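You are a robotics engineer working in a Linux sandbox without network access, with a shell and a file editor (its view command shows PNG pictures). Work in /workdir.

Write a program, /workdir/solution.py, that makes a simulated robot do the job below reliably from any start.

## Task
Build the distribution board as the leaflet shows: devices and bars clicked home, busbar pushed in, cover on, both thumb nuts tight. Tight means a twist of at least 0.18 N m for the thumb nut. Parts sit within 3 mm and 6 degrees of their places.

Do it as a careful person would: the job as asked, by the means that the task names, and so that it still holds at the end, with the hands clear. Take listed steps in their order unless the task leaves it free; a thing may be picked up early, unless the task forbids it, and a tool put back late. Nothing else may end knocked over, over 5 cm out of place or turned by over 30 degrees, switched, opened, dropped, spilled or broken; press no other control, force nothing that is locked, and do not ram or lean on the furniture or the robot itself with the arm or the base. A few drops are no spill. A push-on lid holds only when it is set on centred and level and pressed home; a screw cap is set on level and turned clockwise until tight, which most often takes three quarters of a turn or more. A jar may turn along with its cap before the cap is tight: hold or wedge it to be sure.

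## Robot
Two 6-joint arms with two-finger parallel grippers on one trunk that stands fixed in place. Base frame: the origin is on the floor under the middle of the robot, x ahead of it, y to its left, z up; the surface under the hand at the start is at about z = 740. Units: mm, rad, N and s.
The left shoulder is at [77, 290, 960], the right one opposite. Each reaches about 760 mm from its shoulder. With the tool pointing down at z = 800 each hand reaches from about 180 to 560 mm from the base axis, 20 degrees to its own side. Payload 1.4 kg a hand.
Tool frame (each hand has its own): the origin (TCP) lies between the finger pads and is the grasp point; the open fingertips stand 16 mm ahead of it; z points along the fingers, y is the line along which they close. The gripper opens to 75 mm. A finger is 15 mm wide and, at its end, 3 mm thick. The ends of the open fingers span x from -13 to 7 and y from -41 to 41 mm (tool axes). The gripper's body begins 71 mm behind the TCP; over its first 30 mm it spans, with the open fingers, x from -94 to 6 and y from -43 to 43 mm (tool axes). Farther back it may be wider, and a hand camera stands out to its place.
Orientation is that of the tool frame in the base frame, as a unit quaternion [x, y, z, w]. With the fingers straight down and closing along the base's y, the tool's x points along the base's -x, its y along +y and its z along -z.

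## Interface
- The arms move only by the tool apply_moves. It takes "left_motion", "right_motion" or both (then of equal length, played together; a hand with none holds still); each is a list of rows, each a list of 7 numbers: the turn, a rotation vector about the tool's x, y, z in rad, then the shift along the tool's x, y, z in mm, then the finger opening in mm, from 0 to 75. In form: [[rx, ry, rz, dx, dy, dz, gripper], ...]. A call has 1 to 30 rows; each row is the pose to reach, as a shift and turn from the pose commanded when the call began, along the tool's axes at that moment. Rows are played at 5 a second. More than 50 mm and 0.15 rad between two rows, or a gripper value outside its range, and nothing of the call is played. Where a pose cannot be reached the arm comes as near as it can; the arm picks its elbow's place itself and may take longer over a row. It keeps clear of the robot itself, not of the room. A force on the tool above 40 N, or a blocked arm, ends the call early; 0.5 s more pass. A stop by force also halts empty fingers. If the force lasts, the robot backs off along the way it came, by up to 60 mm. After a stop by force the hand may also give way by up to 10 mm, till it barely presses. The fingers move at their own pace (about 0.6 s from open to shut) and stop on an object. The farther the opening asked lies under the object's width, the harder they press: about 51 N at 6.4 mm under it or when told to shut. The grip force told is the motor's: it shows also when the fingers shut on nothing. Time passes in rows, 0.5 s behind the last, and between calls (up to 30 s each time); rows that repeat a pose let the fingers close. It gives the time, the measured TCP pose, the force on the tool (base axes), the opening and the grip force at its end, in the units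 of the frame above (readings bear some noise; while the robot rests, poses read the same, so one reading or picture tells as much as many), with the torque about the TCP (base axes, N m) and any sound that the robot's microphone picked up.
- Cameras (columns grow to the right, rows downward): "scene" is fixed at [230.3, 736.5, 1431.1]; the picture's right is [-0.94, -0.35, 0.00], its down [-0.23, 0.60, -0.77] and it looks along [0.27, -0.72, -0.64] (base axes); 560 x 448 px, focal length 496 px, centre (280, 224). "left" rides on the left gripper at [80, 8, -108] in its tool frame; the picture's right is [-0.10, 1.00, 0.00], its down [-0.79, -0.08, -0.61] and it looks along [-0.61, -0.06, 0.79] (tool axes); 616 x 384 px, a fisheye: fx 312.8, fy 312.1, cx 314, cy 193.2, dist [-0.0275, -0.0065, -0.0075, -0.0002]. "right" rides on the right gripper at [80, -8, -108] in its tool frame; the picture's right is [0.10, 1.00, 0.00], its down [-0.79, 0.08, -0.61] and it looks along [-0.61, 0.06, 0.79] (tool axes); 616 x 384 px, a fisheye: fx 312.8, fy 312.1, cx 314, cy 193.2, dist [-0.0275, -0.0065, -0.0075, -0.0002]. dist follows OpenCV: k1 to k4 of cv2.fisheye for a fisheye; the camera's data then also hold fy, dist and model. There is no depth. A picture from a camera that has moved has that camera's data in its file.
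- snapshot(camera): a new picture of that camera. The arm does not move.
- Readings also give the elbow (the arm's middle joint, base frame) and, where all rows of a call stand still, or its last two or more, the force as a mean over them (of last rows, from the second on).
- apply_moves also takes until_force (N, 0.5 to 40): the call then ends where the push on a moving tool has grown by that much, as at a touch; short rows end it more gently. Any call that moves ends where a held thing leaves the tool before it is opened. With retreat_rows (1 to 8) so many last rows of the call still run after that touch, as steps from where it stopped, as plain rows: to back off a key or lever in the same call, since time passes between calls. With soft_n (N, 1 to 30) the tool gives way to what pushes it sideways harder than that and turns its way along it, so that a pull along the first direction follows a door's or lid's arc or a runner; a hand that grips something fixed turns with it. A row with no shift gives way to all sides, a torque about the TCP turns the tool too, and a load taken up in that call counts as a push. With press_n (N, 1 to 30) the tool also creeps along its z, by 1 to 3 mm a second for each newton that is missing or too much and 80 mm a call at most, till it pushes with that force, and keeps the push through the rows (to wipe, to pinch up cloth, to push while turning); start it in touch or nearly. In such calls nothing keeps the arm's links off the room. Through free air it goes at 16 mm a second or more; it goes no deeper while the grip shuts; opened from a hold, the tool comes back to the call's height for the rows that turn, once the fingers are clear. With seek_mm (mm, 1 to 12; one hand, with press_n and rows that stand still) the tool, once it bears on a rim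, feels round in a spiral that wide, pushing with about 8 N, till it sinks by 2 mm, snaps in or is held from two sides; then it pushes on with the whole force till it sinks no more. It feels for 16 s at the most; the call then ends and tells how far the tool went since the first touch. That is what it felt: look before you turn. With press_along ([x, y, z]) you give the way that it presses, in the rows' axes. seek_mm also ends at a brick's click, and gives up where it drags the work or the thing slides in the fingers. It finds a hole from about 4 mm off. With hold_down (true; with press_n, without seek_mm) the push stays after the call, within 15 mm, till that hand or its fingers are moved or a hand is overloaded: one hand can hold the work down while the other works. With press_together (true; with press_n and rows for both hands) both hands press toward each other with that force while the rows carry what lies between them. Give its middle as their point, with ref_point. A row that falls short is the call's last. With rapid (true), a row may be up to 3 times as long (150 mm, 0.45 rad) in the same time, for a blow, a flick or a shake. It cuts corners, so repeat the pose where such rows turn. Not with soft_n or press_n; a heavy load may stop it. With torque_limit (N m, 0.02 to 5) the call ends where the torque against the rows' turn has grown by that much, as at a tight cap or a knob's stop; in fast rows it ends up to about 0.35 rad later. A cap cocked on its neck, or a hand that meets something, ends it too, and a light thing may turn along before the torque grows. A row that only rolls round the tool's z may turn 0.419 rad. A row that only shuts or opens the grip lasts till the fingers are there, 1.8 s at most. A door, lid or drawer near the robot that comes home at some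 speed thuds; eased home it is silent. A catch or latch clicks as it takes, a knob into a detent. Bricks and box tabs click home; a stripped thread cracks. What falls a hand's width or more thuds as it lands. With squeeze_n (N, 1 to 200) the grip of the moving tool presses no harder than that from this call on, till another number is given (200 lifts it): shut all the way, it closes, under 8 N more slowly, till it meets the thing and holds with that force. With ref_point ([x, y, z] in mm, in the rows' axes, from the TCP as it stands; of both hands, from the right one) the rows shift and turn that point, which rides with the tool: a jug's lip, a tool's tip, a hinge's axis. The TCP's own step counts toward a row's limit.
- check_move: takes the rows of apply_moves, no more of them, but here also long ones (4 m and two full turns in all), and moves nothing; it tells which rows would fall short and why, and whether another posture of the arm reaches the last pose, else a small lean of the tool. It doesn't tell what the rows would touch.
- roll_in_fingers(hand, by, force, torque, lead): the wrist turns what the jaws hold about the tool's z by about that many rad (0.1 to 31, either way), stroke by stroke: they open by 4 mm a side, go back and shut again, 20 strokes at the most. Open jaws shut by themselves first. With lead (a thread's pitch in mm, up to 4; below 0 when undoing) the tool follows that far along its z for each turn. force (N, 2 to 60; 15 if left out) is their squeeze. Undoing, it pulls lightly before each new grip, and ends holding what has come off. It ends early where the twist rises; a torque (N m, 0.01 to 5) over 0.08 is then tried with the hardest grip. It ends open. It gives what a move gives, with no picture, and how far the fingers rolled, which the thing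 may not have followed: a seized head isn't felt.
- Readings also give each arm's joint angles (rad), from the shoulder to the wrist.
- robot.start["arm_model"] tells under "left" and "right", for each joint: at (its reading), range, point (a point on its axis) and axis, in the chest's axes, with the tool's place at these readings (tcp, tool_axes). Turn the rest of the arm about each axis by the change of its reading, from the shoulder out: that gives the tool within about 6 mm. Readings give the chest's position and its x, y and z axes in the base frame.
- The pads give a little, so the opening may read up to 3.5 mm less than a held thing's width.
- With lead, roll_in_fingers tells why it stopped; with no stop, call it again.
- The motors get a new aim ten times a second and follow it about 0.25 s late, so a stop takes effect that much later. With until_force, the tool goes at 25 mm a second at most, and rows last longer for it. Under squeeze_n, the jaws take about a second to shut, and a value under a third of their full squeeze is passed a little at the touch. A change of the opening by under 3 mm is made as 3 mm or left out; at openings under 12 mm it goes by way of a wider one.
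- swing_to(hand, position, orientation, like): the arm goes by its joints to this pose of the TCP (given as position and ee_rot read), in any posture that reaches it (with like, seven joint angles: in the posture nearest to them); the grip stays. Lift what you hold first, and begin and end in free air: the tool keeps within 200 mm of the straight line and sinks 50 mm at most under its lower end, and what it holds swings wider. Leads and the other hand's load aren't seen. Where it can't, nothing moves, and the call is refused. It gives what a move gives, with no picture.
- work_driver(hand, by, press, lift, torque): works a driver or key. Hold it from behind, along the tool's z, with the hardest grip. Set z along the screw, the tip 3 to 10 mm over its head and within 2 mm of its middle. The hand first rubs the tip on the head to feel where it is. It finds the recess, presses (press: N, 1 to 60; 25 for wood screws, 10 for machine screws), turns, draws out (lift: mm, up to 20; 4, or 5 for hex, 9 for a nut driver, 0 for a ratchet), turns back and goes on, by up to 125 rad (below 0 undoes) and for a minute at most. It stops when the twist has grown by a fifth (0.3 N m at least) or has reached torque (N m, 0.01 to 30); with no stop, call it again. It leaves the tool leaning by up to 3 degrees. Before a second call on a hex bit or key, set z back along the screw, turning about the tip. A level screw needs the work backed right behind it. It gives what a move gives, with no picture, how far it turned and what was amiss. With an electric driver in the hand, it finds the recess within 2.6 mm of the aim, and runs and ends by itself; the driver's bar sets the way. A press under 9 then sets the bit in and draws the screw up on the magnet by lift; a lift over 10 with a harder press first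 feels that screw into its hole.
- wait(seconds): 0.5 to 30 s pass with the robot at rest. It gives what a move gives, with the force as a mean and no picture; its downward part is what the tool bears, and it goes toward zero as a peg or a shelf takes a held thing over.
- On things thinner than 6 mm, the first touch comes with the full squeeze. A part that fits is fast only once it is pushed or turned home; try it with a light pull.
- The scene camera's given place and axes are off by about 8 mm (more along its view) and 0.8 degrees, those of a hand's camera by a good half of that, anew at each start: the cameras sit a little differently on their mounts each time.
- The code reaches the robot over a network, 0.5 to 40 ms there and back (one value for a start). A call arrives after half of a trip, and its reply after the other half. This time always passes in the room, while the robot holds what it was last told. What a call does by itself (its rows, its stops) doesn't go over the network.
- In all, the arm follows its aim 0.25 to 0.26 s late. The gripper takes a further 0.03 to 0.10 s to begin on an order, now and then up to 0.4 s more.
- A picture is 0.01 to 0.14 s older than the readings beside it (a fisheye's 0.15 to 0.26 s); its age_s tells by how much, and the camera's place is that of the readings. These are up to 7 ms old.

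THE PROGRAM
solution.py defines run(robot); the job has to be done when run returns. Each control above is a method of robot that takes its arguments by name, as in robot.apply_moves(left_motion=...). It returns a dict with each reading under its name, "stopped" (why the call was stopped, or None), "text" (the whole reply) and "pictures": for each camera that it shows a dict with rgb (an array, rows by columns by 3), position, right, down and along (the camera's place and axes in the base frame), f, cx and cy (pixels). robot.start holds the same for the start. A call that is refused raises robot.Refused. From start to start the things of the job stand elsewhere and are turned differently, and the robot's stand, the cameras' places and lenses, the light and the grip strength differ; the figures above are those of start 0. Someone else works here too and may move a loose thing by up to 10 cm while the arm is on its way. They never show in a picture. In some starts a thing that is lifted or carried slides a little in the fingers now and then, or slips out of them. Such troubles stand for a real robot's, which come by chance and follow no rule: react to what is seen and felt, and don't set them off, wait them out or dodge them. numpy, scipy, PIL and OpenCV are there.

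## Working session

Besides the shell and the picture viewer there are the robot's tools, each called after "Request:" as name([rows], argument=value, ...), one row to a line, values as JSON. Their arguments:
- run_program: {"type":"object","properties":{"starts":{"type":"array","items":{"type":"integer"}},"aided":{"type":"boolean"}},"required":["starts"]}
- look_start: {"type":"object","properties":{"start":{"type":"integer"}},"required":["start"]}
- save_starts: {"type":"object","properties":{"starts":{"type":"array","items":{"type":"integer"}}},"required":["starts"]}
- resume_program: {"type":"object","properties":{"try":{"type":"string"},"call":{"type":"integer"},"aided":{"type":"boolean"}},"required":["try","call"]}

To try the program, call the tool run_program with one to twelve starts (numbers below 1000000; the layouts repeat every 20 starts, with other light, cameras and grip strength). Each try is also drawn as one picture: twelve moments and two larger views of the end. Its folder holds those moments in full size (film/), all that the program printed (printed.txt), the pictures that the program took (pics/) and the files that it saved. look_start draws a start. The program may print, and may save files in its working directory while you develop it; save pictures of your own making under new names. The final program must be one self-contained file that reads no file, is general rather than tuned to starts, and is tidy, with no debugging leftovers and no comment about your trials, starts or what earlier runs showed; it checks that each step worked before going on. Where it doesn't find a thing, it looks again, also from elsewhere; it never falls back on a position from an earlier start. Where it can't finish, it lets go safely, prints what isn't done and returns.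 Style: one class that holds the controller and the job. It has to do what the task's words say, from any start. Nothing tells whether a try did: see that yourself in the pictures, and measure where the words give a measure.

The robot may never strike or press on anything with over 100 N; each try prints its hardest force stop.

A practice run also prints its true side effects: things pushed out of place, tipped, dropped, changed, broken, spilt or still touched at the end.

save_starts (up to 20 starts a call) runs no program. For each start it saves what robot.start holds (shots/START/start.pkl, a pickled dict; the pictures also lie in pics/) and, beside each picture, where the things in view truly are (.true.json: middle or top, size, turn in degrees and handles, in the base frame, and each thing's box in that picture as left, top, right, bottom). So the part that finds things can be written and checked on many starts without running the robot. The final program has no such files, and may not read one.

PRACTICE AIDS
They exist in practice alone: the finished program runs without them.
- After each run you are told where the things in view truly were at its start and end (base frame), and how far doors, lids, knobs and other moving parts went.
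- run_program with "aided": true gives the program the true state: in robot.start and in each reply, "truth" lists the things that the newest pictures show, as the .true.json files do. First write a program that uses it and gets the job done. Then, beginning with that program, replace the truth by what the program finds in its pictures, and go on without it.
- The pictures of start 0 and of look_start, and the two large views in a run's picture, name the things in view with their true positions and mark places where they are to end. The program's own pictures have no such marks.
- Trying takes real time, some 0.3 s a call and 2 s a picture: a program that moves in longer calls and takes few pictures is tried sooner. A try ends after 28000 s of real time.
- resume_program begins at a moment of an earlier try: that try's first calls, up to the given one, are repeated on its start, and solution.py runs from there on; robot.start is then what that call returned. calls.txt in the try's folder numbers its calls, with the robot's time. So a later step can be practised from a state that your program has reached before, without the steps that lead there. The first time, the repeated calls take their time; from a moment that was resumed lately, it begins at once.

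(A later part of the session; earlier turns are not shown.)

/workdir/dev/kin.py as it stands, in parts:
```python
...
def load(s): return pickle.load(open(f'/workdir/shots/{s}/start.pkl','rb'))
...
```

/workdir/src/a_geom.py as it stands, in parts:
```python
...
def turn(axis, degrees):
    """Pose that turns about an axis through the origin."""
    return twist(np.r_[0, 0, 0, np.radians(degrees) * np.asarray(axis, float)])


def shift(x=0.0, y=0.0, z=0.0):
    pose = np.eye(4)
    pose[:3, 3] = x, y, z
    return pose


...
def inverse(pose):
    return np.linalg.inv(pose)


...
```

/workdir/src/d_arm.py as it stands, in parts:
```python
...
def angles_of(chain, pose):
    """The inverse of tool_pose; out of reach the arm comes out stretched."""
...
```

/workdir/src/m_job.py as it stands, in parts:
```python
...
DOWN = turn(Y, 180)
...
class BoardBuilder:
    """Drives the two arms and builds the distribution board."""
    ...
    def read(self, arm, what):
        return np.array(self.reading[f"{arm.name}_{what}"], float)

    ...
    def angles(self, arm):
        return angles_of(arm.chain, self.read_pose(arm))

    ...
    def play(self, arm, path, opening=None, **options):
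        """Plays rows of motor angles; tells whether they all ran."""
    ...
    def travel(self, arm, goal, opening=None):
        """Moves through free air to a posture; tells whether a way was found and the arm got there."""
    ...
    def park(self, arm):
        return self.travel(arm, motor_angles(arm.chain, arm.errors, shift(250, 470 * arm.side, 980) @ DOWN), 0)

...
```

```bash
cd /workdir && cat dev/hooks.py dev/lib.py dev/e2.py dev/build.py
```

```text
import pickle, time, os
np.set_printoptions(precision=2,suppress=True,linewidth=220)
_LOG=open('log.txt','w',buffering=1); _N=[0]
def _log(self,*a): print('%.1f'%self.reading['clock'],*[('%.2f'%x if isinstance(x,float) else x) for x in a],file=_LOG)
def _log_move(self,arm,rows,options):
    r=self.reading; m=self.read_pose(arm); _N[0]+=1
    _log(self,'  #%d'%_N[0],arm.name[0],len(rows),'rows',m[:3,3].round(1),'err',(m[:3,3]-arm.aim[:3,3]).round(1),'F',self.read(arm,'ft_force'),'w',r[arm.name+'_width'],'g',r[arm.name+'_grasp_force'],options or '',r['stopped'] or '',' | '.join(l for l in r['text'].split('\n') if not l.startswith(('left','right','chest','clock'))))
_V=[0]
def _log_view(self,view,reply):
    _N[0]+=1; view.n=_V[0]; _V[0]+=1; a=view.arm
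    self.truth=reply.get('truth')
    pickle.dump(dict(hand=a.name,rgb=reply['pictures'][a.name]['rgb'],lens=a.lens,opening=view.opening,angles=view.angles,chain=a.chain,errors=a.errors,mount=a.mount,board=self.board,truth=reply.get('truth'),clock=self.reading['clock']),open('v%03d.pkl'%view.n,'wb'))
    _log(self,'  #%d'%_N[0],'view',view.n,a.name)
BoardBuilder.log=_log; BoardBuilder.log_move=_log_move; BoardBuilder.log_view=_log_view
import glob, pickle, json, sys, os
from PIL import Image
for _f in sorted(glob.glob('/workdir/src/[a-x]_*.py')): exec(compile(open(_f).read(),_f,'exec'))
np.set_printoptions(precision=2,suppress=True,linewidth=200)
def campose(p):
    T=np.eye(4); R=np.array([p['right'],p['down'],p['along']],float).T; u,_,v=np.linalg.svd(R); T[:3,:3]=u@v; T[:3,3]=p['position']; return T
def oldlog(run):
    out=[]
    for tag,c,r,cmd,last in pickle.load(open(f'/workdir/runs/{run}/log.pkl','rb')):
        if c=='scene': continue
        p=r['pictures'][c]
        T=np.eye(4); T[:3,:3]=Rotation.from_quat(last[c+'_ee_rot']).as_matrix(); T[:3,3]=last[c+'_position']
        out.append(Record(hand=c,rgb=p['rgb'],lens=lens_of(p),pose=campose(p),tool=T,q=np.array(last[c+'_joint angles'])[[0,1,3,4,5,6]],width=last[c+'_width'],truth=r.get('truth'),last=last))
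    return out
def zoom(rgb,boxx,sc,path,grid=20,gain=1.0,pts=()):
    x0,y0,x1,y1=boxx
    im=cv2.resize(np.clip(rgb[y0:y1,x0:x1]*gain,0,255).astype(np.uint8),None,fx=sc,fy=sc,interpolation=cv2.INTER_CUBIC)
    for P,col in pts:
        for u,v in P: cv2.circle(im,(int(((u-x0+.5)*sc-.5)*16),int(((v-y0+.5)*sc-.5)*16)),14,col,-1,cv2.LINE_AA,4)
    if grid:
        for x in range(-(-x0//grid)*grid,x1,grid): cv2.line(im,(int((x-x0+.5)*sc),0),(int((x-x0+.5)*sc),8),(255,255,0)); cv2.putText(im,str(x),(int((x-x0)*sc)-8,20),0,0.35,(255,255,0))
        for y in range(-(-y0//grid)*grid,y1,grid): cv2.line(im,(0,int((y-y0+.5)*sc)),(8,int((y-y0+.5)*sc)),(255,255,0)); cv2.putText(im,str(y),(10,int((y-y0)*sc)+5),0,0.35,(255,255,0))
    if path: Image.fromarray(im).save(path)
    return im
def prep(v,mount=None):
    v.smooth=cv2.GaussianBlur(v.rgb.astype(np.float32),(0,0),0.6)
    v.mount=inverse(v.tool)@v.pose if mount is None else mount
    v.clear=gripper_mask(v.lens,v.mount,v.width)
    if mount is None: v.clear=cv2.erode(v.clear.astype(np.uint8),np.ones((1,1)))>0; dark=cv2.dilate((~v.clear).astype(np.uint8),np.ones((41,41)))>0; v.clear=~dark
    return v
def fit1(v,form,pose,reaches=(12,8,5,3,2,2),others=(),prior=None):
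    for r in reaches:
        e=visible_edges(v,form,pose,others)
        J,o,w=edge_terms(v,form,pose,e,r)
        x=np.zeros(6)
        for k in range(5):
            W=w*robust(J@x-o,max(r/2,0.8)*(1.5 if k<2 else 1))
            x=np.linalg.solve((J.T*W)@J+np.diag([1e-3]*3+[100]*3),(J.T*W)@o)
        pose=pose@twist(x)
    return pose,(W.sum()/max(e.trust.sum(),1e-6),len(W),np.sqrt((W*(J@x-o)**2).sum()/W.sum()))
def overlay(v,items,boxx=None,sc=2,gain=1.2):
    pts=[]
    for i,(form,pose) in enumerate(items):
        e=visible_edges(v,form,pose,items[:i]+items[i+1:])
        P=project(v.lens,carry(pose,form.points[e.index])); pts.append((np.array([615,383])-P,(255,0,255) if i%2==0 else (0,255,255)))
    return zoom(v.rgb[::-1,::-1],boxx or (0,0,616,384),sc,None,grid=0,gain=gain,pts=pts)
def grid(ims,cols,path='/workdir/tmp/a.png'):
    h=max(i.shape[0] for i in ims); w=max(i.shape[1] for i in ims)
    W=np.zeros((h*-(-len(ims)//cols),w*cols,3),np.uint8)
    for k,i in enumerate(ims): W[h*(k//cols):h*(k//cols)+i.shape[0],w*(k%cols):w*(k%cols)+i.shape[1]]=i
    Image.fromarray(W).save(path)
def refine(pieces,obs,iters=4,fixed=(),show=True,reach=3,others=None):
    """obs: list of [view,pose]; adjusts box faces. fixed: list of (box,face) held."""
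    pieces=[[p[0],p[1].copy(),p[2].copy()] for p in pieces]; nb=len(pieces)*6; n=nb+6*len(obs)
    for it in range(iters):
        F=shape(pieces); Js=[];os_=[];ws=[]
        for k,(v,P) in enumerate(obs):
            e=visible_edges(v,F,P,others[k] if others else ()); J,o,w=edge_terms(v,F,P,e,reach if it<iters-1 else 2)
            if not len(o): continue
            A=np.zeros((len(o),n)); A[:,nb+6*k:nb+6*k+6]=J; s=F.source[e.index]
            for c in (1,2):
                ax=F.axes[s[:,0],:,s[:,c]//2]; A[np.arange(len(o)),s[:,0]*6+s[:,c]]=(J[:,:3]*ax).sum(1)
            Js.append(A);os_.append(o);ws.append(w)
        A=np.vstack(Js);o=np.concatenate(os_);w=np.concatenate(ws); x=np.zeros(n)
        pr=np.r_[np.full(nb,1.5),np.tile([1e-3]*3+[10]*3,len(obs))]
        for b,f in fixed: pr[b*6+f]=1e6
        for k in range(6):
            W=w*robust(A@x-o,2.0 if k<3 else 1.0); H=(A.T*W)@A; x=np.linalg.solve(H+np.diag(pr),(A.T*W)@o)
        for k in range(len(obs)): obs[k][1]=obs[k][1]@twist(x[nb+6*k:nb+6*k+6])
        for b,p in enumerate(pieces):
            d=x[b*6:b*6+6].reshape(3,2); p[1]=p[1]@shift(*d.mean(1)); p[2]=np.maximum(p[2]+(d[:,1]-d[:,0])/2,0.05)
    print('rms',np.sqrt((W*(A@x-o)**2).sum()/W.sum()),'inl',W.sum()/len(W))
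    if show:
        info=np.diag(H)[:nb].reshape(-1,6)
        for b,p in enumerate(pieces):
            c=p[1][:3,:3].T@p[1][:3,3]; r=np.c_[c-p[2],c+p[2]].ravel()
            if info[b].max()>8: print(b,p[0],' '.join(f"{a:7.1f}" if i>8 else '      ?' for a,i in zip(r,info[b])))
    return pieces
def loadv(run,n,final=None):
    d=pickle.load(open(f'/workdir/runs/{run}/v{n:03d}.pkl','rb')); v=Record(**d); v.n=n; v.run=run
    v.smooth=cv2.GaussianBlur(v.rgb.astype(np.float32),(0,0),0.6); v.clear=gripper_mask(v.lens,v.mount,v.opening)
    v.tool=true_pose(v.chain,v.errors,v.angles); v.pose=v.tool@v.mount
    return v
def partviews(run):
    out=[]
    for l in open(f'/workdir/runs/{run}/log.txt'):
        w=l.split()
        if len(w)>2 and w[1]=='part': out.append((' '.join(w[2:-1]),int(w[-1])))
    return out
def crop(v,P,r,size=300,gain=None,items=()):
    """upright virtual pinhole crop around world point P with radius r mm"""
    c=carry(inverse(v.pose),P); d=np.linalg.norm(c); z=c/d; up=inverse(v.pose)[:3,2]; x=unit(np.cross(z,up)); y=np.cross(z,x)
    g=(np.arange(size)+.5-size/2)/size*2*r/d; D=z+g[None,:,None]*x+g[:,None,None]*y
    im=cv2.remap(v.rgb,project(v.lens,D).astype(np.float32),None,cv2.INTER_CUBIC)
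    gain=gain or min(2.5,230/np.percentile(im.max(2),98)); im=np.clip(im*gain,0,255).astype(np.uint8)
    for i,(form,pose) in enumerate(items):
        e=visible_edges(v,form,pose,list(items[:i])+list(items[i+1:]),spacing=2.5); Q=carry(pose,form.points[e.index]); Q=Q/(Q@z)[:,None]
        for a,b in zip(Q@x,Q@y): cv2.circle(im,(int((a*d/2/r*size+size/2-.5)*16),int((b*d/2/r*size+size/2-.5)*16)),12,(255,0,255) if i%2==0 else (0,255,255),-1,cv2.LINE_AA,4)
    return im
def run(robot):
    b=BoardBuilder(robot); arm=b.arms[0]
    for a in b.arms: b.park(a)
    P=shift(480,-250,900)@turn(Z,60)@turn(Y,-15)@DOWN
    q=angles_of(arm.chain,P); b.travel(arm,q,0)
    for d in [0,2,4,6,8,10,12,14,16,14,12,10,8,6,4,2,0,-2,-4,-6,-6,-6,20,-20,0]:
        b.play(arm,[q+d*1e-3]); b.log('FR',d,(b.angles(arm)-q)*1000)
    print(b.reading['text']); print(b.reading['right_ee_rot'],b.reading['right_position'],b.reading['right_joint angles'])
    r=robot.check_move(right_motion=[[0,0,0,0,0,10,0],[0,0,0,0,0,900,0]]); print(r)
    P=shift(230,-330,800)@DOWN; q=angles_of(arm.chain,P); b.travel(arm,q,0)
    old=arm.aim
    b.play(arm,[angles_of(arm.chain,shift(z=-d)@P) for d in range(5,75,5)],until_force=6); print(b.reading['text'])
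    for d in (0,0,1,2,3,5,7,3,0,-3,-6,-30):
        if d==0 and not hasattr(b,'P0'): b.P0=arm.aim
        b.play(arm,[angles_of(arm.chain,shift(z=-d)@b.P0)]*2); b.log('PRESS',d,b.read(arm,'position'),b.read(arm,'mean force'))
    b.reading=robot.swing_to(hand='right',position=[230,-330,800],orientation=[0,1,0,0]); b.log('swing',b.read(arm,'position')); print(b.reading['text'])
    b.reading=robot.swing_to(hand='right',position=[230,-330,800],orientation=[0,1,0,0]); b.log('swing',b.read(arm,'position'))
    arm.aim=P
    b.play(arm,[angles_of(arm.chain,shift(z=-d)@P) for d in (20,38)])
    b.play(arm,[angles_of(arm.chain,arm.aim)]*15,press_n=20); print(b.reading['text'])
    b.play(arm,[angles_of(arm.chain,arm.aim)]*2)
    b.play(arm,[angles_of(arm.chain,shift(z=30)@arm.aim)]*2)
    b.play(arm,[angles_of(arm.chain,shift(z=-d)@arm.aim) for d in range(10,90,10)]); print(b.reading['text'])
    b.play(arm,[angles_of(arm.chain,arm.aim)]*2)
    b.play(arm,[angles_of(arm.chain,shift(z=40)@arm.aim)]*2)
import sys,glob,re
# build.py final | build.py dev [experiment.py]
src='\n\n\n'.join(open(f).read().strip('\n') for f in sorted(glob.glob('/workdir/src/[a-y]_*.py')))+'\n'
if sys.argv[1]=='final':
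    src=''.join(l for l in src.splitlines(True) if not l.rstrip().endswith('# dev'))
else:
    src+='\n\n'+open('/workdir/dev/hooks.py').read()+''.join('\n'+open('/workdir/dev/'+f).read() for f in sys.argv[2:])
compile(src,'solution.py','exec'); open('/workdir/solution.py','w').write(src); print(len(src.splitlines()),'lines')
```

View /workdir/start0/pics/000_scene.png

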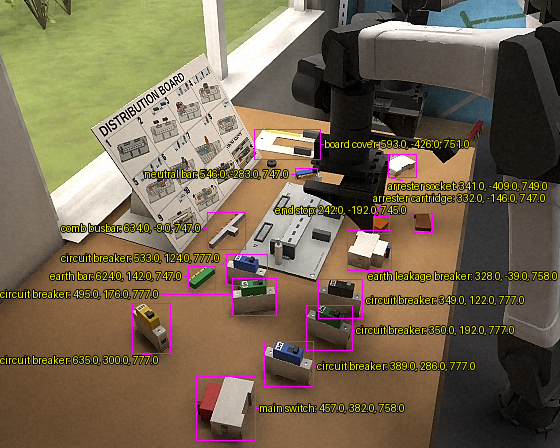

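```bash
cd /workdir && ls tmp runs && python -c "
import pickle
d=pickle.load(open('runs/008_start0/v010.pkl','rb'))
for t in d['truth']: print(t)
"; cut -c1-600 runs/009_start2/printed.txt | head -40
```

```text
runs:
002_start0
003_start0
004_start0
005_start1
005_start2
005_start21
005_start3
005_start4
005_start9
006_start3
007_start1
007_start18
007_start19
007_start5
008_start0
008_start1
008_start2
008_start7
009_start2

tmp:
B004.pkl
B007.pkl
B007b.pkl
C3.pkl
a.png
b.png
boardpieces.pkl
fb3.txt
leaf0.png
leaf1.png
leaf10.png
leaf11.png
leaf2.png
leaf3.png
leaf4.png
leaf5.png
leaf6.png
leaf7.png
leaf8.png
leaf9.png
m0.png
m12.png
m18.png
m6.png
p0.txt
partobs.pkl
{'name': 'comb busbar', 'centre': [634.0, -9.0, 747.0], 'size': [126.0, 40.0, 14.0], 'yaw': -99.0, 'tilt': 0, 'foot_top_z': [740.0, 754.0]}
{'name': 'board cover', 'centre': [593.0, -426.0, 751.0], 'size': [294.0, 116.0, 23.0], 'yaw': 4.0, 'tilt': 0, 'foot_top_z': [740.0, 763.0]}
{'name': 'main switch', 'centre': [457.0, 382.0, 758.0], 'size': [36.0, 76.0, 75.0], 'yaw': 11.0, 'tilt': 90, 'foot_top_z': [740.0, 775.0]}
{'name': 'earth leakage breaker', 'centre': [328.0, -39.0, 758.0], 'size': [36.0, 76.0, 75.0], 'yaw': 179.0, 'tilt': 90, 'foot_top_z': [740.0, 775.0]}
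{'name': 'circuit breaker', 'centre': [635.0, 300.0, 777.0], 'size': [18.0, 76.0, 75.0], 'yaw': -114.0, 'tilt': 0, 'foot_top_z': [740.0, 815.0]}
{'name': 'circuit breaker', 'centre': [533.0, 124.0, 777.0], 'size': [18.0, 76.0, 75.0], 'yaw': -89.0, 'tilt': 0, 'foot_top_z': [740.0, 815.0]}
{'name': 'circuit breaker', 'centre': [350.0, 192.0, 777.0], 'size': [18.0, 76.0, 75.0], 'yaw': -97.0, 'tilt': 0, 'foot_top_z': [740.0, 815.0]}
{'name': 'circuit breaker', 'centre': [389.0, 286.0, 777.0], 'size': [18.0, 76.0, 75.0], 'yaw': -90.0, 'tilt': 0, 'foot_top_z': [740.0, 815.0]}
{'name': 'circuit breaker', 'centre': [349.0, 122.0, 777.0], 'size': [18.0, 76.0, 75.0], 'yaw': -84.0, 'tilt': 0, 'foot_top_z': [740.0, 815.0]}
{'name': 'circuit breaker', 'centre': [495.0, 176.0, 777.0], 'size': [18.0, 76.0, 75.0], 'yaw': -61.0, 'tilt': 0, 'foot_top_z': [740.0, 815.0]}
{'name': 'arrester socket', 'centre': [341.0, -409.0, 749.0], 'size': [18.0, 76.0, 62.0], 'yaw': 178.0, 'tilt': 90, 'foot_top_z': [740.0, 758.0]}
{'name': 'end stop', 'centre': [242.0, -192.0, 745.0], 'size': [10.0, 52.0, 34.0], 'yaw': -166.0, 'tilt': 90, 'foot_top_z': [740.0, 750.0]}
{'name': 'arrester cartridge', 'centre': [332.0, -146.0, 747.0], 'size': [13.0, 34.0, 32.0], 'yaw': -19.0, 'tilt': 90, 'foot_top_z': [740.0, 753.0]}
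{'name': 'neutral bar', 'centre': [546.0, -283.0, 747.0], 'size': [56.0, 14.0, 22.0], 'yaw': -140.0, 'tilt': 90, 'foot_top_z': [740.0, 754.0]}
{'name': 'earth bar', 'centre': [624.0, 142.0, 747.0], 'size': [56.0, 14.0, 22.0], 'yaw': 73.0, 'tilt': 90, 'foot_top_z': [740.0, 754.0]}
{'name': 'thumb nut', 'centre': [386.0, -252.0, 746.0], 'size': [26.0, 26.0, 13.0], 'yaw': -71.0, 'tilt': 0, 'foot_top_z': [740.0, 753.0]}
clock: 23.2
left_position: [249.7, 472.2, 977.2]
left_ee_rot: [-0.002, 1.0, 0.002, -0.003]
left_ft_force: [0.2, 0.8, -0.7]
left_ft_torque: [0.04, 0.03, 0.0]
left_width: 0.0
left_grasp_force: 36.1
left_joint angles: [-0.632, 0.072, 0.0, 1.765, 1.307, 1.576, -0.63]
left_elbow: [91.0, 323.0, 1223.0]
right_position: [479.5, -249.8, 903.2]
right_ee_rot: [-0.494, 0.859, 0.059, 0.117]
right_ft_force: [1.9, -0.9, 0.2]
right_ft_torque: [0.01, -0.01, 0.03]
right_width: 0.0
right_grasp_force: 38.9
right_joint angles: [0.12, 0.55, 0.0, 1.408, 1.011, 1.368, -0.906]
right_elbow: [216.9, -280.8, 1185.0]
right joints allow a turn about the tool's z of: [3.142, -1.047]
chest position: [-0.0, -0.0, 960.1]
chest axes: [[1.0, 0.0, 0.0], [0.0, 1.0, 0.0], [0.0, 0.0, 1.0]]
[-0.494, 0.859, 0.059, 0.117] [479.5, -249.8, 903.2] [0.12, 0.55, 0.0, 1.408, 1.011, 1.368, -0.906]
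{'stopped': None, 'text': 'right hand would fall short: row 2 (row 2: the arm is stretched; short by 470.0 mm and 0.0 rad; no clear posture reaches the last pose from here)', 'right hand would fall short': 'row 2 (row 2: the arm is stretched; short by 470.0 mm and 0.0 rad; no clear posture reaches the last pose from here)', 'truth': [{'name': 'comb busbar', 'centre': [640.0, -85.0, 747.0], 'size': [126.0, 40.0, 14.0], 'yaw': -75.0, 'tilt': 0, 'foot_top_z': [740.0, 754.0]}, {'name': 'board cover', 'centre': [512.0, -382.0, 751.0], 'size': [294.0, 116.0, 23.0], 'yaw': -176.0, 'tilt': 0, 'foot_to
clock: 28.0
left_position: [249.8, 472.0, 977.1]
left_ee_rot: [-0.001, 1.0, 0.002, -0.003]
left_ft_force: [-0.4, 0.1, 0.0]
left_ft_torque: [0.0, -0.03, 0.0]
left_width: 0.0
left_grasp_force: 36.0
left_joint angles: [-0.632, 0.072, 0.0, 1.765, 1.307, 1.576, -0.63]
left_elbow: [91.0, 323.0, 1223.0]
right_position: [230.3, -329.9, 755.8]
right_ee_rot: [0.0, 1.0, 0.001, 0.003]
right_ft_force: [-0.2, -0.2, 3.0]
right_ft_torque: [0.02, -0.05, -0.06]
right_width: 0.0
right_grasp_force: 39.0
right_joint angles: [-0.141, 0.265, 0.0, 2.594, 0.278, 1.567, -0.141]
right_elbow: [148.1, -313.1, 1214.9]
right hand out of reach, approached as far as the arm can: row 10 (row 10: the arm would meet the robot's body; short by 4.0 mm and 0.0 rad)
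```

```bash
cd /workdir && python -c "
import pickle,numpy as np
exec(open('dev/lib.py').read())
d=pickle.load(open('runs/008_start2/v010.pkl','rb'))
for t in d['truth']: print(t['name'],t['centre'],t['yaw'],t['tilt'])
print(d['board']); print(d['chain'])
"; cat dev/e1.py
```

```text
comb busbar [640.0, -85.0, 747.0] -75.0 0
board cover [512.0, -382.0, 751.0] -176.0 0
main switch [432.0, 163.0, 758.0] 87.0 90
earth leakage breaker [655.0, 172.0, 758.0] -87.0 90
circuit breaker [453.0, 374.0, 777.0] -75.0 0
circuit breaker [561.0, 171.0, 777.0] -100.0 0
circuit breaker [476.0, 236.0, 777.0] -91.0 0
circuit breaker [408.0, 320.0, 777.0] -89.0 0
circuit breaker [448.0, 277.0, 777.0] -82.0 0
circuit breaker [542.0, 290.0, 777.0] -120.0 0
arrester socket [303.0, -27.0, 749.0] 45.0 90
end stop [390.0, -43.0, 745.0] 179.0 90
arrester cartridge [523.0, -268.0, 747.0] 42.0 90
neutral bar [705.0, -264.0, 747.0] -26.0 90
earth bar [226.0, 147.0, 747.0] -132.0 90
thumb nut [625.0, -195.0, 746.0] 43.0 0
[[  0.     1.     0.   491.57]
 [ -1.     0.     0.   -31.89]
 [  0.     0.     1.   748.  ]
 [  0.     0.     0.     1.  ]]
namespace(foot=array([ 60. , 300. , 960.1]), lead=np.float64(19.982242116439284), links=array([263.98, 252.23,  73.98]), wrist=array([ -43.97,    0.04, -166.37]), limits=array([[-3.02, -1.54, -0.21, -1.3 , -1.54, -2.06],
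       [ 2.58,  2.06,  2.81,  1.78,  1.54,  2.06]]))
def run(robot):
    b=BoardBuilder(robot); T=robot.start['truth']
    for t in T:
        s=t['size']; h=t['foot_top_z'][1]-740; r=max(s)/2*0.8
        b.parts.append(Record(name=t['name'],form=shape(box('white',min(r,60),min(r,60),(0,h)),500),pose=shift(*t['centre'][:2],740)))
    for arm in b.arms: b.park(arm)
    for arm in b.arms:
        b.calibrate_arm(arm); b.park(arm)
    b.log(b.board,[a.errors/ERROR_SPREAD for a in b.arms])
    for arm in b.arms:
        seen=0
        for t in sorted(T,key=lambda t:t['centre'][1]):
            c=t['centre']
            if (c[1]>0)!=(arm.name=='left'): continue
            if t['name']=='circuit breaker':
                seen+=1
                if seen>2: continue
            n=0
            for az in (0,180,90,270,45,315,135,225):
                a=np.radians(az+t['yaw']+35)
                for k in (0.9,0.55):
                    v=b.look_at(arm,c,(k*np.cos(a),k*np.sin(a),-1),270 if 'cover' in t['name'] else 185)
                    if v: b.log('part',t['name'],v.n); n+=1; break
                if n>=3: break
        b.park(arm)
    pickle.dump(dict(board=b.board,arms={a.name:a for a in b.arms}),open('final.pkl','wb'))
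```

```bash
cd /workdir && cat > dev/e3.py <<'EOF'
def run(robot):
    b=BoardBuilder(robot); arm=b.arms[0]; D=[]
    def rec(tag):
        r=b.reading; D.append(dict(tag=tag,aim=angles_of(arm.chain,arm.aim),ang=b.angles(arm),q=r['right_joint angles'],F=r['right_ft_force'],M=r['right_ft_torque'],mean=r.get('right_mean force'),chain=arm.chain))
        pickle.dump(D,open('D.pkl','wb'))
    def go(P,n=1,**o): 
        ok=b.play(arm,[angles_of(arm.chain,P)]*n,**o); return ok
    for a in b.arms: b.park(a)
    for name,R in (('A',turn(Z,90)@DOWN),('B',turn(Z,0)@DOWN@turn(Y,-35))):
        P=shift(335,-215,790)@R; b.travel(arm,angles_of(arm.chain,P),0); rec('free')
        for z in np.arange(772,700,-3.0):
            P=shift(335,-215,z)@R
            ok=go(P,2); rec(name)
            if not ok: print(b.reading['text']); break
        go(arm.aim,2); rec(name+'hold')
        go(shift(z=3)@arm.aim,2); rec(name+'up')
        go(shift(z=40)@arm.aim,2); rec(name+'up')
        go(shift(z=3)@arm.aim,2); rec(name+'up')
        P=shift(335,-215,790)@R
        b.reading=robot.swing_to(hand='right',position=P[:3,3].tolist(),orientation=Rotation.from_matrix(P[:3,:3]).as_quat().tolist()); arm.aim=P; rec('swing'); b.log('swing',b.read(arm,'position'))
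        go(P); rec('free')
        b.play(arm,[angles_of(arm.chain,shift(z=-d)@P) for d in range(5,75,5)],until_force=8); print(b.reading['text'].split('\n')[-2:]); rec('until')
        go(arm.aim,2); rec('until hold')
        go(arm.aim,15,press_n=20,press_along=(inverse(arm.aim)[:3,:3]@-Z).tolist()); print(b.reading['text'].split('\n')[-2:]); rec('press')
        go(arm.aim,2); rec('press hold')
        go(shift(z=40)@arm.aim,2); rec('up')
        b.reading=robot.swing_to(hand='right',position=P[:3,3].tolist(),orientation=Rotation.from_matrix(P[:3,:3]).as_quat().tolist()); arm.aim=P; rec('swing'); b.log('swing',b.read(arm,'position'))
    # feedback descents
    for k,(x,y,yaw) in enumerate(((490,-100,90),(490,-20,90),(400,-350,0))):
        R=turn(Z,yaw)@DOWN; G=shift(x,y,920)@R; b.travel(arm,angles_of(arm.chain,shift(z=30)@G),0); trim=np.zeros(6)
        for z in (0,0,0,0,0,0,-4,-8,-12,-16,-20,-20,-20,-20):
            q=angles_of(arm.chain,shift(z=z)@G); b.play(arm,[q+trim]); miss=q-b.angles(arm); trim+=0.6*miss; rec('servo')
            b.log('SERVO',k,z,b.read(arm,'position')-(x,y,920+z),miss*1000)
EOF
python dev/build.py dev e3.py
```

```text
947 lines
```

Request:
run_program(starts=[2], aided=true)

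```text
start 2: the program crashed; ended at 77 s after 71 calls; force stops 2, the hardest at 40 N; side effects: none; picture: runs/010_start2/film.png
truly, at the start (base frame, mm): comb busbar middle [640.0, -85.0, 747.0], turned -75.0 degrees; board cover middle [512.0, -382.0, 751.0], turned -176.0 degrees; main switch middle [432.0, 163.0, 758.0], turned 87.0 degrees; earth leakage breaker middle [655.0, 172.0, 758.0], turned -87.0 degrees; circuit breaker middle [453.0, 374.0, 777.0], turned -75.0 degrees; circuit breaker middle [561.0, 171.0, 777.0], turned -100.0 degrees; circuit breaker middle [476.0, 236.0, 777.0], turned -91.0 degrees; circuit breaker middle [408.0, 320.0, 777.0], turned -89.0 degrees; circuit breaker middle [448.0, 277.0, 777.0], turned -82.0 degrees; circuit breaker middle [542.0, 290.0, 777.0], turned -120.0 degrees; arrester socket middle [303.0, -27.0, 749.0], turned 45.0 degrees; end stop middle [390.0, -43.0, 745.0], turned 179.0 degrees; arrester cartridge middle [523.0, -268.0, 747.0], turned 42.0 degrees; neutral bar middle [705.0, -264.0, 747.0], turned -26.0 degrees; earth bar middle [226.0, 147.0, 747.0], turned -132.0 degrees; thumb nut middle [625.0, -195.0, 746.0], turned 43.0 degrees
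truly, at the end (base frame, mm): comb busbar middle [640.0, -85.0, 747.0], turned -75.0 degrees; board cover middle [512.0, -382.0, 751.0], turned -176.0 degrees; main switch middle [432.0, 163.0, 758.0], turned 87.0 degrees; earth leakage breaker middle [655.0, 172.0, 758.0], turned -87.0 degrees; circuit breaker middle [453.0, 374.0, 777.0], turned -75.0 degrees; circuit breaker middle [561.0, 171.0, 777.0], turned -100.0 degrees; circuit breaker middle [476.0, 236.0, 777.0], turned -91.0 degrees; circuit breaker middle [408.0, 320.0, 777.0], turned -89.0 degrees; circuit breaker middle [448.0, 277.0, 777.0], turned -82.0 degrees; arrester socket middle [303.0, -27.0, 749.0], turned 45.0 degrees; end stop middle [390.0, -43.0, 745.0], turned 179.0 degrees; arrester cartridge middle [523.0, -268.0, 747.0], turned 42.0 degrees; neutral bar middle [705.0, -264.0, 747.0], turned -26.0 degrees; earth bar middle [226.0, 147.0, 747.0], turned -132.0 degrees; thumb nut middle [625.0, -195.0, 746.0], turned 43.0 degrees; thumb nut middle [450.0, -223.0, 746.0], turned -15.0 degrees
d in row 10 (right hand): the force on the tool changed by as much as was asked; the commanded pose now lies on the row's line, as far along as the tool got"]
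['chest axes: [[1.0, 0.0, 0.0003], [0.0, 1.0, -0.0002], [-0.0003, 0.0002, 1.0]]', 'stops so far: 1, the hardest at 40 N']
clock: 53.8
left_position: [249.6, 472.2, 977.2]
left_ee_rot: [-0.001, 1.0, 0.002, -0.003]
left_ft_force: [0.4, -0.5, -0.4]
left_ft_torque: [0.03, 0.04, 0.0]
left_width: 0.0
left_grasp_force: 36.1
left_joint angles: [-0.632, 0.072, 0.0, 1.765, 1.309, 1.578, -0.63]
left_elbow: [91.0, 323.0, 1223.0]
right_position: [334.8, -214.8, 759.0]
right_ee_rot: [-0.004, 0.951, -0.006, 0.309]
right_ft_force: [-0.6, 0.8, 3.0]
right_ft_torque: [-0.04, 0.04, -0.02]
right_width: 0.0
right_grasp_force: 0.1
right_joint angles: [0.389, 0.276, 0.0, 2.712, -0.436, 1.805, 0.311]
right_elbow: [145.0, -265.0, 1214.0]
right joints allow a turn about the tool's z of: [1.745, -2.443]
chest position: [-0.2, 0.0, 960.2]
chest axes: [[1.0, 0.0, 0.0], [0.0, 1.0, 0.0], [0.0, 0.0, 1.0]]
stops so far: 2, the hardest at 40 N
stopped in row 2 (right hand): the force on the tool passed its limit at 40 N (the readings are from after the stop); the commanded pose is now the measured one
['stops so far: 2, the hardest at 40 N', "stopped in row 9 (right hand): the force on the tool changed by as much as was asked; the commanded pose now lies on the row's line, as far along as the tool got"]
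['chest axes: [[1.0, 0.0, 0.0005], [0.0, 1.0, -0.0001], [-0.0005, 0.0001, 1.0]]', 'stops so far: 2, the hardest at 40 N']
Traceback (most recent call last):
  File "solution.py", line 946, in run
    q=angles_of(arm.chain,shift(z=z)@G); b.play(arm,[q+trim]); miss=q-b.angles(arm); trim+=0.6*miss; rec('servo')
                                         ~~~~~~^^^^^^^^^^^^^^
  File "solution.py", line 780, in play
    self.reading = self.robot.apply_moves(**{arm.name + "_motion": rows}, **options)
                   ~~~~~~~~~~~~~~~~~~~~~~^^^^^^^^^^^^^^^^^^^^^^^^^^^^^^^^^^^^^^^^^^^
Refused: row 1 steps farther than a row can; nothing moved
```

```bash
cd /workdir && cut -c1-150 runs/010_start2/log.txt | head -80; python -c "
import pickle,numpy as np
exec(open('dev/lib.py').read())
D=pickle.load(open('runs/010_start2/D.pkl','rb'))
for d in D:
    if d['tag'] in ('A','B'): print(d['tag'],((d['ang']-d['aim'])*1000).round(0),d['mean'],d['M'])
"
```

```text
0.8   #1 r 1 rows [ 250.7 -471.9  980.7] err [ 0.7 -1.9  0.7] F [ 0.8 -0.9  0. ] w 0.00 g 39.10   
3.1   #2 l 9 rows [250.5 472.2 977.2] err [ 0.5  2.2 -2.8] F [-2.  -1.6  0.2] w 0.00 g 35.60   
6.2   #3 r 13 rows [ 335.4 -213.   792.8] err [0.4 2.  2.8] F [-1.2 -0.4  1.3] w 0.00 g 38.60   
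7.1   #4 r 2 rows [ 335.7 -212.6  773.7] err [0.7 2.4 1.7] F [-0.5 -0.3  0.3] w 0.00 g 38.90   
8.0   #5 r 2 rows [ 335.8 -212.7  770.8] err [0.8 2.3 1.8] F [-0.1 -0.3  0.4] w 0.00 g 39.10   
8.9   #6 r 2 rows [ 335.6 -212.5  768. ] err [0.6 2.5 2. ] F [-0.6  0.3  0. ] w 0.00 g 38.40   
9.8   #7 r 2 rows [ 335.5 -212.6  764.6] err [0.5 2.4 1.6] F [0.2 0.2 0.3] w 0.00 g 38.50   
10.7   #8 r 2 rows [ 335.4 -213.3  761.4] err [0.4 1.7 1.4] F [ 0.7 -0.1 -0.5] w 0.00 g 39.10   
11.6   #9 r 2 rows [ 336.  -213.4  758.9] err [1.  1.6 1.9] F [-0.1 -0.2  0.6] w 0.00 g 39.60   
12.5   #10 r 2 rows [ 336.4 -213.5  756.5] err [1.4 1.5 2.5] F [-0.8  0.4  2.1] w 0.00 g 38.90   
13.4   #11 r 2 rows [ 336.5 -213.4  756.3] err [1.5 1.6 5.3] F [-0.6  0.4  2.4] w 0.00 g 39.30   
14.3   #12 r 2 rows [ 336.5 -213.3  756. ] err [1.5 1.7 8. ] F [-2.1  0.   6.7] w 0.00 g 38.70   
15.2   #13 r 2 rows [ 336.7 -213.4  755.5] err [ 1.7  1.6 10.5] F [-2.   0.2  9.9] w 0.00 g 38.70   
16.1   #14 r 2 rows [ 336.6 -213.1  755.4] err [ 1.6  1.9 13.4] F [-1.9  1.3 11.6] w 0.00 g 38.50   
17.1   #15 r 2 rows [ 336.6 -213.3  755.1] err [ 1.6  1.7 16.1] F [-2.7  0.7 14.1] w 0.00 g 38.90   
17.9   #16 r 2 rows [ 336.6 -213.3  755.1] err [ 1.6  1.7 19.1] F [-3.3  0.3 16.9] w 0.00 g 38.60   
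18.9   #17 r 2 rows [ 336.5 -213.3  754.8] err [ 1.5  1.7 21.8] F [-4.   1.9 18.9] w 0.00 g 39.20   
19.8   #18 r 2 rows [ 336.5 -213.2  754.6] err [ 1.5  1.8 24.6] F [-4.2  1.2 22.8] w 0.00 g 38.50   
20.7   #19 r 2 rows [ 336.2 -213.2  754. ] err [ 1.2  1.8 27. ] F [-5.2  2.4 25. ] w 0.00 g 39.40   
21.6   #20 r 2 rows [ 336.2 -213.2  753.8] err [ 1.2  1.8 29.8] F [-5.7  2.8 28.2] w 0.00 g 38.90   
22.5   #21 r 2 rows [ 336.1 -213.2  753.6] err [ 1.1  1.8 32.6] F [-5.2  2.9 30. ] w 0.00 g 38.50   
23.4   #22 r 2 rows [ 335.6 -213.3  752.5] err [ 0.6  1.7 34.5] F [-5.9  3.6 31.8] w 0.00 g 39.00   
24.3   #23 r 2 rows [ 334.7 -213.7  750.9] err [-0.3  1.3 35.9] F [-6.6  3.7 33.9] w 0.00 g 39.20   
25.2   #24 r 2 rows [ 334.6 -213.6  750.7] err [-0.4  1.4 38.7] F [-7.5  3.9 36.5] w 0.00 g 38.50   
26.2   #25 r 2 rows [ 331.4 -215.8  757.3] err [-3.6 -0.8 48.3] F [ 0.3 -0.2  0.2] w 0.00 g 0.10  stopped in row 2 (right hand): the force on the tool
27.1   #26 r 2 rows [ 338.4 -212.2  756.2] err [ 7.   3.6 -1.1] F [0.3 1.  0.4] w 0.00 g 0.10   stops so far: 1, the hardest at 40 N
28.0   #27 r 2 rows [ 337.9 -212.3  756.3] err [ 6.5  3.5 -4. ] F [0.8 0.7 0.7] w 0.00 g 0.10   stops so far: 1, the hardest at 40 N
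28.9   #28 r 2 rows [ 333.2 -215.9  790.8] err [ 1.8 -0.1 -9.5] F [-0.5 -0.1 -0.5] w 0.00 g 0.10   stops so far: 1, the hardest at 40 N
29.8   #29 r 2 rows [ 332.9 -216.6  794.4] err [ 1.5 -0.8 -8.9] F [ 1.4  0.6 -1.6] w 0.00 g 0.10   stops so far: 1, the hardest at 40 N
30.6 swing [ 334.8 -215.3  789.4]
31.3   #30 r 1 rows [ 334.7 -215.3  789.4] err [-0.3 -0.3 -0.6] F [-0.2  0.5  0.4] w 0.00 g 0.00   stops so far: 1, the hardest at 40 N
33.8   #31 r 14 rows [ 335.5 -215.4  756.7] err [ 0.5 -0.4 36.7] F [-0.3 -0.2  0.1] w 0.00 g 0.10 {'until_force': 8} stopped in row 10 (right hand): t
34.7   #32 r 2 rows [ 335.4 -215.5  756.6] err [-0.1 -0.1 -0.1] F [-0.1 -0.3  0.4] w 0.00 g 0.10   stops so far: 1, the hardest at 40 N
38.2   #33 r 15 rows [ 335.6 -215.3  754.9] err [ 0.1  0.1 -1.8] F [-3.8  1.2 19.9] w 0.00 g 0.00 {'press_n': 20, 'press_along': [-0.00566164187614419
39.1   #34 r 2 rows [ 335.6 -215.3  754.9] err [ 0.1  0.1 -1.8] F [-3.5  2.1 19.5] w 0.00 g 0.10   stops so far: 1, the hardest at 40 N
40.0   #35 r 2 rows [ 333.1 -218.9  772.8] err [ -2.4  -3.5 -23.9] F [ 0.5 -0.1 -0.3] w 0.00 g 0.00   stops so far: 1, the hardest at 40 N
40.7 swing [ 334.2 -217.4  788.7]
43.9   #36 r 13 rows [ 334.9 -214.6  789.5] err [-0.1  0.4 -0.5] F [0.6 0.6 1.4] w 0.00 g 0.00   stops so far: 1, the hardest at 40 N
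44.8   #37 r 2 rows [ 335.7 -214.8  772.4] err [0.7 0.2 0.4] F [-0.2  2.2  0.8] w 0.00 g 0.00   stops so far: 1, the hardest at 40 N
45.7   #38 r 2 rows [ 335.6 -214.4  769.3] err [0.6 0.6 0.3] F [-0.2 -0.8  0.2] w 0.00 g 0.20   stops so far: 1, the hardest at 40 N
46.6   #39 r 2 rows [ 335.1 -215.   765.9] err [ 0.1 -0.  -0.1] F [0.3 1.3 0.1] w 0.00 g 0.00   stops so far: 1, the hardest at 40 N
47.5   #40 r 2 rows [ 335.1 -214.3  763.9] err [0.1 0.7 0.9] F [ 0.5 -0.3  0.5] w 0.00 g 0.00   stops so far: 1, the hardest at 40 N
48.4   #41 r 2 rows [ 335.6 -214.8  760.8] err [0.6 0.2 0.8] F [ 0.5 -0.3 -0.1] w 0.00 g 0.10   stops so far: 1, the hardest at 40 N
49.3   #42 r 2 rows [ 335.3 -214.4  759.1] err [0.3 0.6 2.1] F [-3.1 -1.3  8.5] w 0.00 g 0.10   stops so far: 1, the hardest at 40 N
50.2   #43 r 2 rows [ 335.3 -214.7  758.8] err [0.3 0.3 4.8] F [-5.2 -1.3 11.2] w 0.00 g 0.00   stops so far: 1, the hardest at 40 N
51.1   #44 r 2 rows [ 335.4 -215.1  758.5] err [ 0.4 -0.1  7.5] F [-9.  -1.  18.8] w 0.00 g 0.10   stops so far: 1, the hardest at 40 N
52.0   #45 r 2 rows [ 335.2 -214.8  758.1] err [ 0.2  0.2 10.1] F [-12.4  -1.8  25.7] w 0.00 g 0.00   stops so far: 1, the hardest at 40 N
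52.9   #46 r 2 rows [ 335.1 -214.8  757.7] err [ 0.1  0.2 12.7] F [-13.9  -2.3  31.6] w 0.00 g 0.00   stops so far: 1, the hardest at 40 N
53.8   #47 r 2 rows [ 334.8 -214.8  759. ] err [-0.2  0.2 17. ] F [-0.6  0.8  3. ] w 0.00 g 0.10  stopped in row 2 (right hand): the force on the tool
54.7   #48 r 2 rows [ 334.8 -214.8  759. ] err [-0. -0.  0.] F [-2.5  0.1  3.6] w 0.00 g 0.00   stops so far: 2, the hardest at 40 N
55.6   #49 r 2 rows [ 334.9 -214.7  759.2] err [ 0.1  0.1 -2.8] F [-1.7 -0.3  1.1] w 0.00 g 0.10   stops so far: 2, the hardest at 40 N
56.5   #50 r 2 rows [ 334.6 -216.6  799.2] err [-0.2 -1.8 -2.8] F [ 0.1 -0.5 -2. ] w 0.00 g 0.00   stops so far: 2, the hardest at 40 N
57.4   #51 r 2 rows [ 335.2 -215.9  801.6] err [ 0.4 -1.1 -3.4] F [-0.3  0.2 -1.2] w 0.00 g 0.00   stops so far: 2, the hardest at 40 N
58.2 swing [ 335.7 -215.1  790.9]
58.9   #52 r 1 rows [ 335.2 -215.1  790.4] err [ 0.2 -0.1  0.4] F [1.  0.3 0. ] w 0.00 g 0.10   stops so far: 2, the hardest at 40 N
61.1   #53 r 14 rows [ 335.1 -214.8  759.3] err [ 0.1  0.2 39.3] F [-0.4  0.   0.8] w 0.00 g 0.40 {'until_force': 8} stopped in row 9 (right hand): th
62.0   #54 r 2 rows [ 335.2 -215.   759.3] err [ 0.1 -0.2  0. ] F [-0.8  0.1  1.8] w 0.00 g 0.10   stops so far: 2, the hardest at 40 N
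65.5   #55 r 15 rows [ 335.  -215.7  758.4] err [-0.1 -0.9 -0.9] F [-11.2  -1.6  20.9] w 0.00 g 0.00 {'press_n': 20, 'press_along': [0.575947777554322
66.4   #56 r 2 rows [ 335.  -215.7  758.4] err [-0.1 -0.9 -0.9] F [-10.3  -1.1  20.6] w 0.00 g 0.00   stops so far: 2, the hardest at 40 N
67.3   #57 r 2 rows [ 333.9 -216.1  788.8] err [ -1.2  -1.3 -10.5] F [ 0.3 -0.3 -1.6] w 0.00 g 0.10   stops so far: 2, the hardest at 40 N
68.0 swing [ 333.9 -216.   788.7]
70.9   #58 r 13 rows [ 497.3 -105.   933.5] err [ 15.9  -0.1 -11.7] F [-2.3 -1.2 -1.2] w 0.00 g 0.00   stops so far: 2, the hardest at 40 N
71.6   #59 r 1 rows [ 501.1 -104.8  911.5] err [11.1 -4.8 -8.5] F [-2.6 -0.6 -0.4] w 0.00 g 0.00   stops so far: 2, the hardest at 40 N
71.6 SERVO 0 0 [11.1 -4.8 -8.5] [  17.73   74.3  -178.9   169.65   27.13 -138.62]
72.4   #60 r 1 rows [ 495.9 -101.   913.3] err [ 14.2  -3.2 -11.2] F [-2.7 -2.1 -0.8] w 0.00 g 0.10   stops so far: 2, the hardest at 40 N
72.4 SERVO 0 0 [ 5.9 -1.  -6.7] [   8.92   80.19 -181.23  145.66    5.41  -60.29]
73.1   #61 r 1 rows [ 488.3 -101.   913.6] err [ 13.   -2.2 -13.8] F [4.1 1.6 0.7] w 0.00 g 0.00   stops so far: 2, the hardest at 40 N
73.1 SERVO 0 0 [-1.7 -1.  -6.4] [   2.94  103.2  -224.05  140.18   -5.13  -22.57]
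73.8   #62 r 1 rows [ 482.3 -102.4  913. ] err [ 11.4  -1.1 -15.7] F [1.9 0.5 0.5] w 0.00 g 0.00   stops so far: 2, the hardest at 40 N
73.8 SERVO 0 0 [-7.7 -2.4 -7. ] [  -2.53  117.35 -255.59  135.79   -1.42  -13.84]
74.6   #63 r 1 rows [ 477.2 -106.9  915.2] err [ 10.4  -2.  -13.3] F [-3.4 -1.8 -0.6] w 0.00 g 0.10   stops so far: 2, the hardest at 40 N
74.6 SERVO 0 0 [-12.8  -6.9  -4.8] [   0.19  149.67 -308.42  143.66   -2.08   -2.63]
75.3   #64 r 1 rows [ 471.6 -108.   909.4] err [ 11.3   0.9 -14.7] F [3.7 1.7 0.4] w 0.00 g 0.10   stops so far: 2, the hardest at 40 N
75.3 SERVO 0 0 [-18.4  -8.  -10.6] [  -3.81  212.18 -445.71  226.69   -2.28   -0.98]
76.0   #65 r 1 rows [ 460.6 -113.   899.3] err [ 11.    3.6 -16.3] F [1.8 1.1 0. ] w 0.00 g 0.20   stops so far: 2, the hardest at 40 N
76.0 SERVO 0 -4 [-29.4 -13.  -16.7] [  -6.43  266.99 -562.07  292.63   -1.41   -6.43]
76.7   #66 r 1 rows [ 436.5 -124.6  885.2] err [ 10.3   7.8 -16.1] F [2.  0.8 1.1] w 0.00 g 0.00   stops so far: 2, the hardest at 40 N
76.7 SERVO 0 -8 [-53.5 -24.6 -26.8] [ -10.65  376.5  -784.67  409.59   -2.44   -9.24]
A [  5.   0. -10.  11.   2.   8.] None [0.02, 0.02, 0.02]
A [ 4. -2. -9.  9.  3.  7.] None [0.01, 0.01, -0.04]
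A [  6.  -2. -10.  12.   2.   6.] None [0.01, 0.01, 0.01]
A [ 5. -2. -6.  8.  3.  4.] None [0.02, -0.01, 0.0]
A [ 4. -1. -6.  9.  2.  2.] None [0.04, 0.0, 0.01]
A [ 2. -2. -9. 12.  2.  1.] None [0.02, 0.04, 0.02]
A [ 1. -4. -9. 12.  3. -0.] None [0.03, -0.01, 0.01]
A [  1. -13. -11.  23.   3.  -0.] None [0.08, 0.01, 0.02]
A [  2. -22. -12.  33.   3.   0.] None [0.04, 0.03, 0.02]
A [  1. -30. -14.  42.   3.  -0.] None [0.12, 0.04, 0.03]
A [  5. -38. -15.  52.  -4.   5.] None [0.07, 0.05, -0.01]
A [  5. -46. -18.  65.  -4.   5.] None [0.12, 0.03, 0.0]
A [  5. -57. -19.  76.  -4.   5.] None [0.17, 0.04, -0.01]
A [  6. -66. -18.  84.  -6.   6.] None [0.17, 0.02, 0.03]
A [  8. -76. -18.  93.  -8.   8.] None [0.18, 0.05, 0.02]
A [  8. -84. -19. 104.  -9.   8.] None [0.2, 0.08, 0.05]
A [ 10. -94. -18. 112. -11.  10.] None [0.26, 0.09, 0.04]
A [  11. -101.  -21.  126.  -14.   11.] None [0.25, 0.11, 0.02]
A [  14. -101.  -31.  147.  -18.   14.] None [0.27, 0.1, 0.03]
A [  15. -107.  -29.  155.  -19.   15.] None [0.26, 0.07, 0.09]
A [  17. -113.  -34.  171.  -23.   18.] None [0.3, 0.07, 0.03]
A [0. 0. 0. 0. 0. 0.] None [-0.03, 0.05, -0.01]
B [ 0. -0. -0. -2. -1. -2.] None [0.01, 0.01, -0.02]
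B [ 4.  1. -2. -1. -5.  2.] None [-0.03, 0.0, 0.03]
B [ 1.  1.  2. -6. -1. -0.] None [-0.03, 0.06, 0.01]
B [ 3. -4.  0.  1. -3.  2.] None [0.0, -0.02, 0.0]
B [ 1. -3. -0.  0. -1. -0.] None [-0.02, 0.03, -0.01]
B [  4. -10.  -1.  10.  -5.   2.] None [-0.02, 0.06, 0.02]
B [  2. -25.   2.  17.  -3.   1.] None [0.03, 0.03, -0.01]
B [  2. -40.   5.  24.  -4.  -3.] None [-0.03, 0.11, 0.0]
B [  9. -54.   7.  36. -14.   1.] None [0.01, 0.17, -0.01]
B [ 12. -69.   7.  50. -20.   2.] None [0.02, 0.18, 0.01]
B [0. 0. 0. 0. 0. 0.] None [-0.04, 0.04, -0.02]
```

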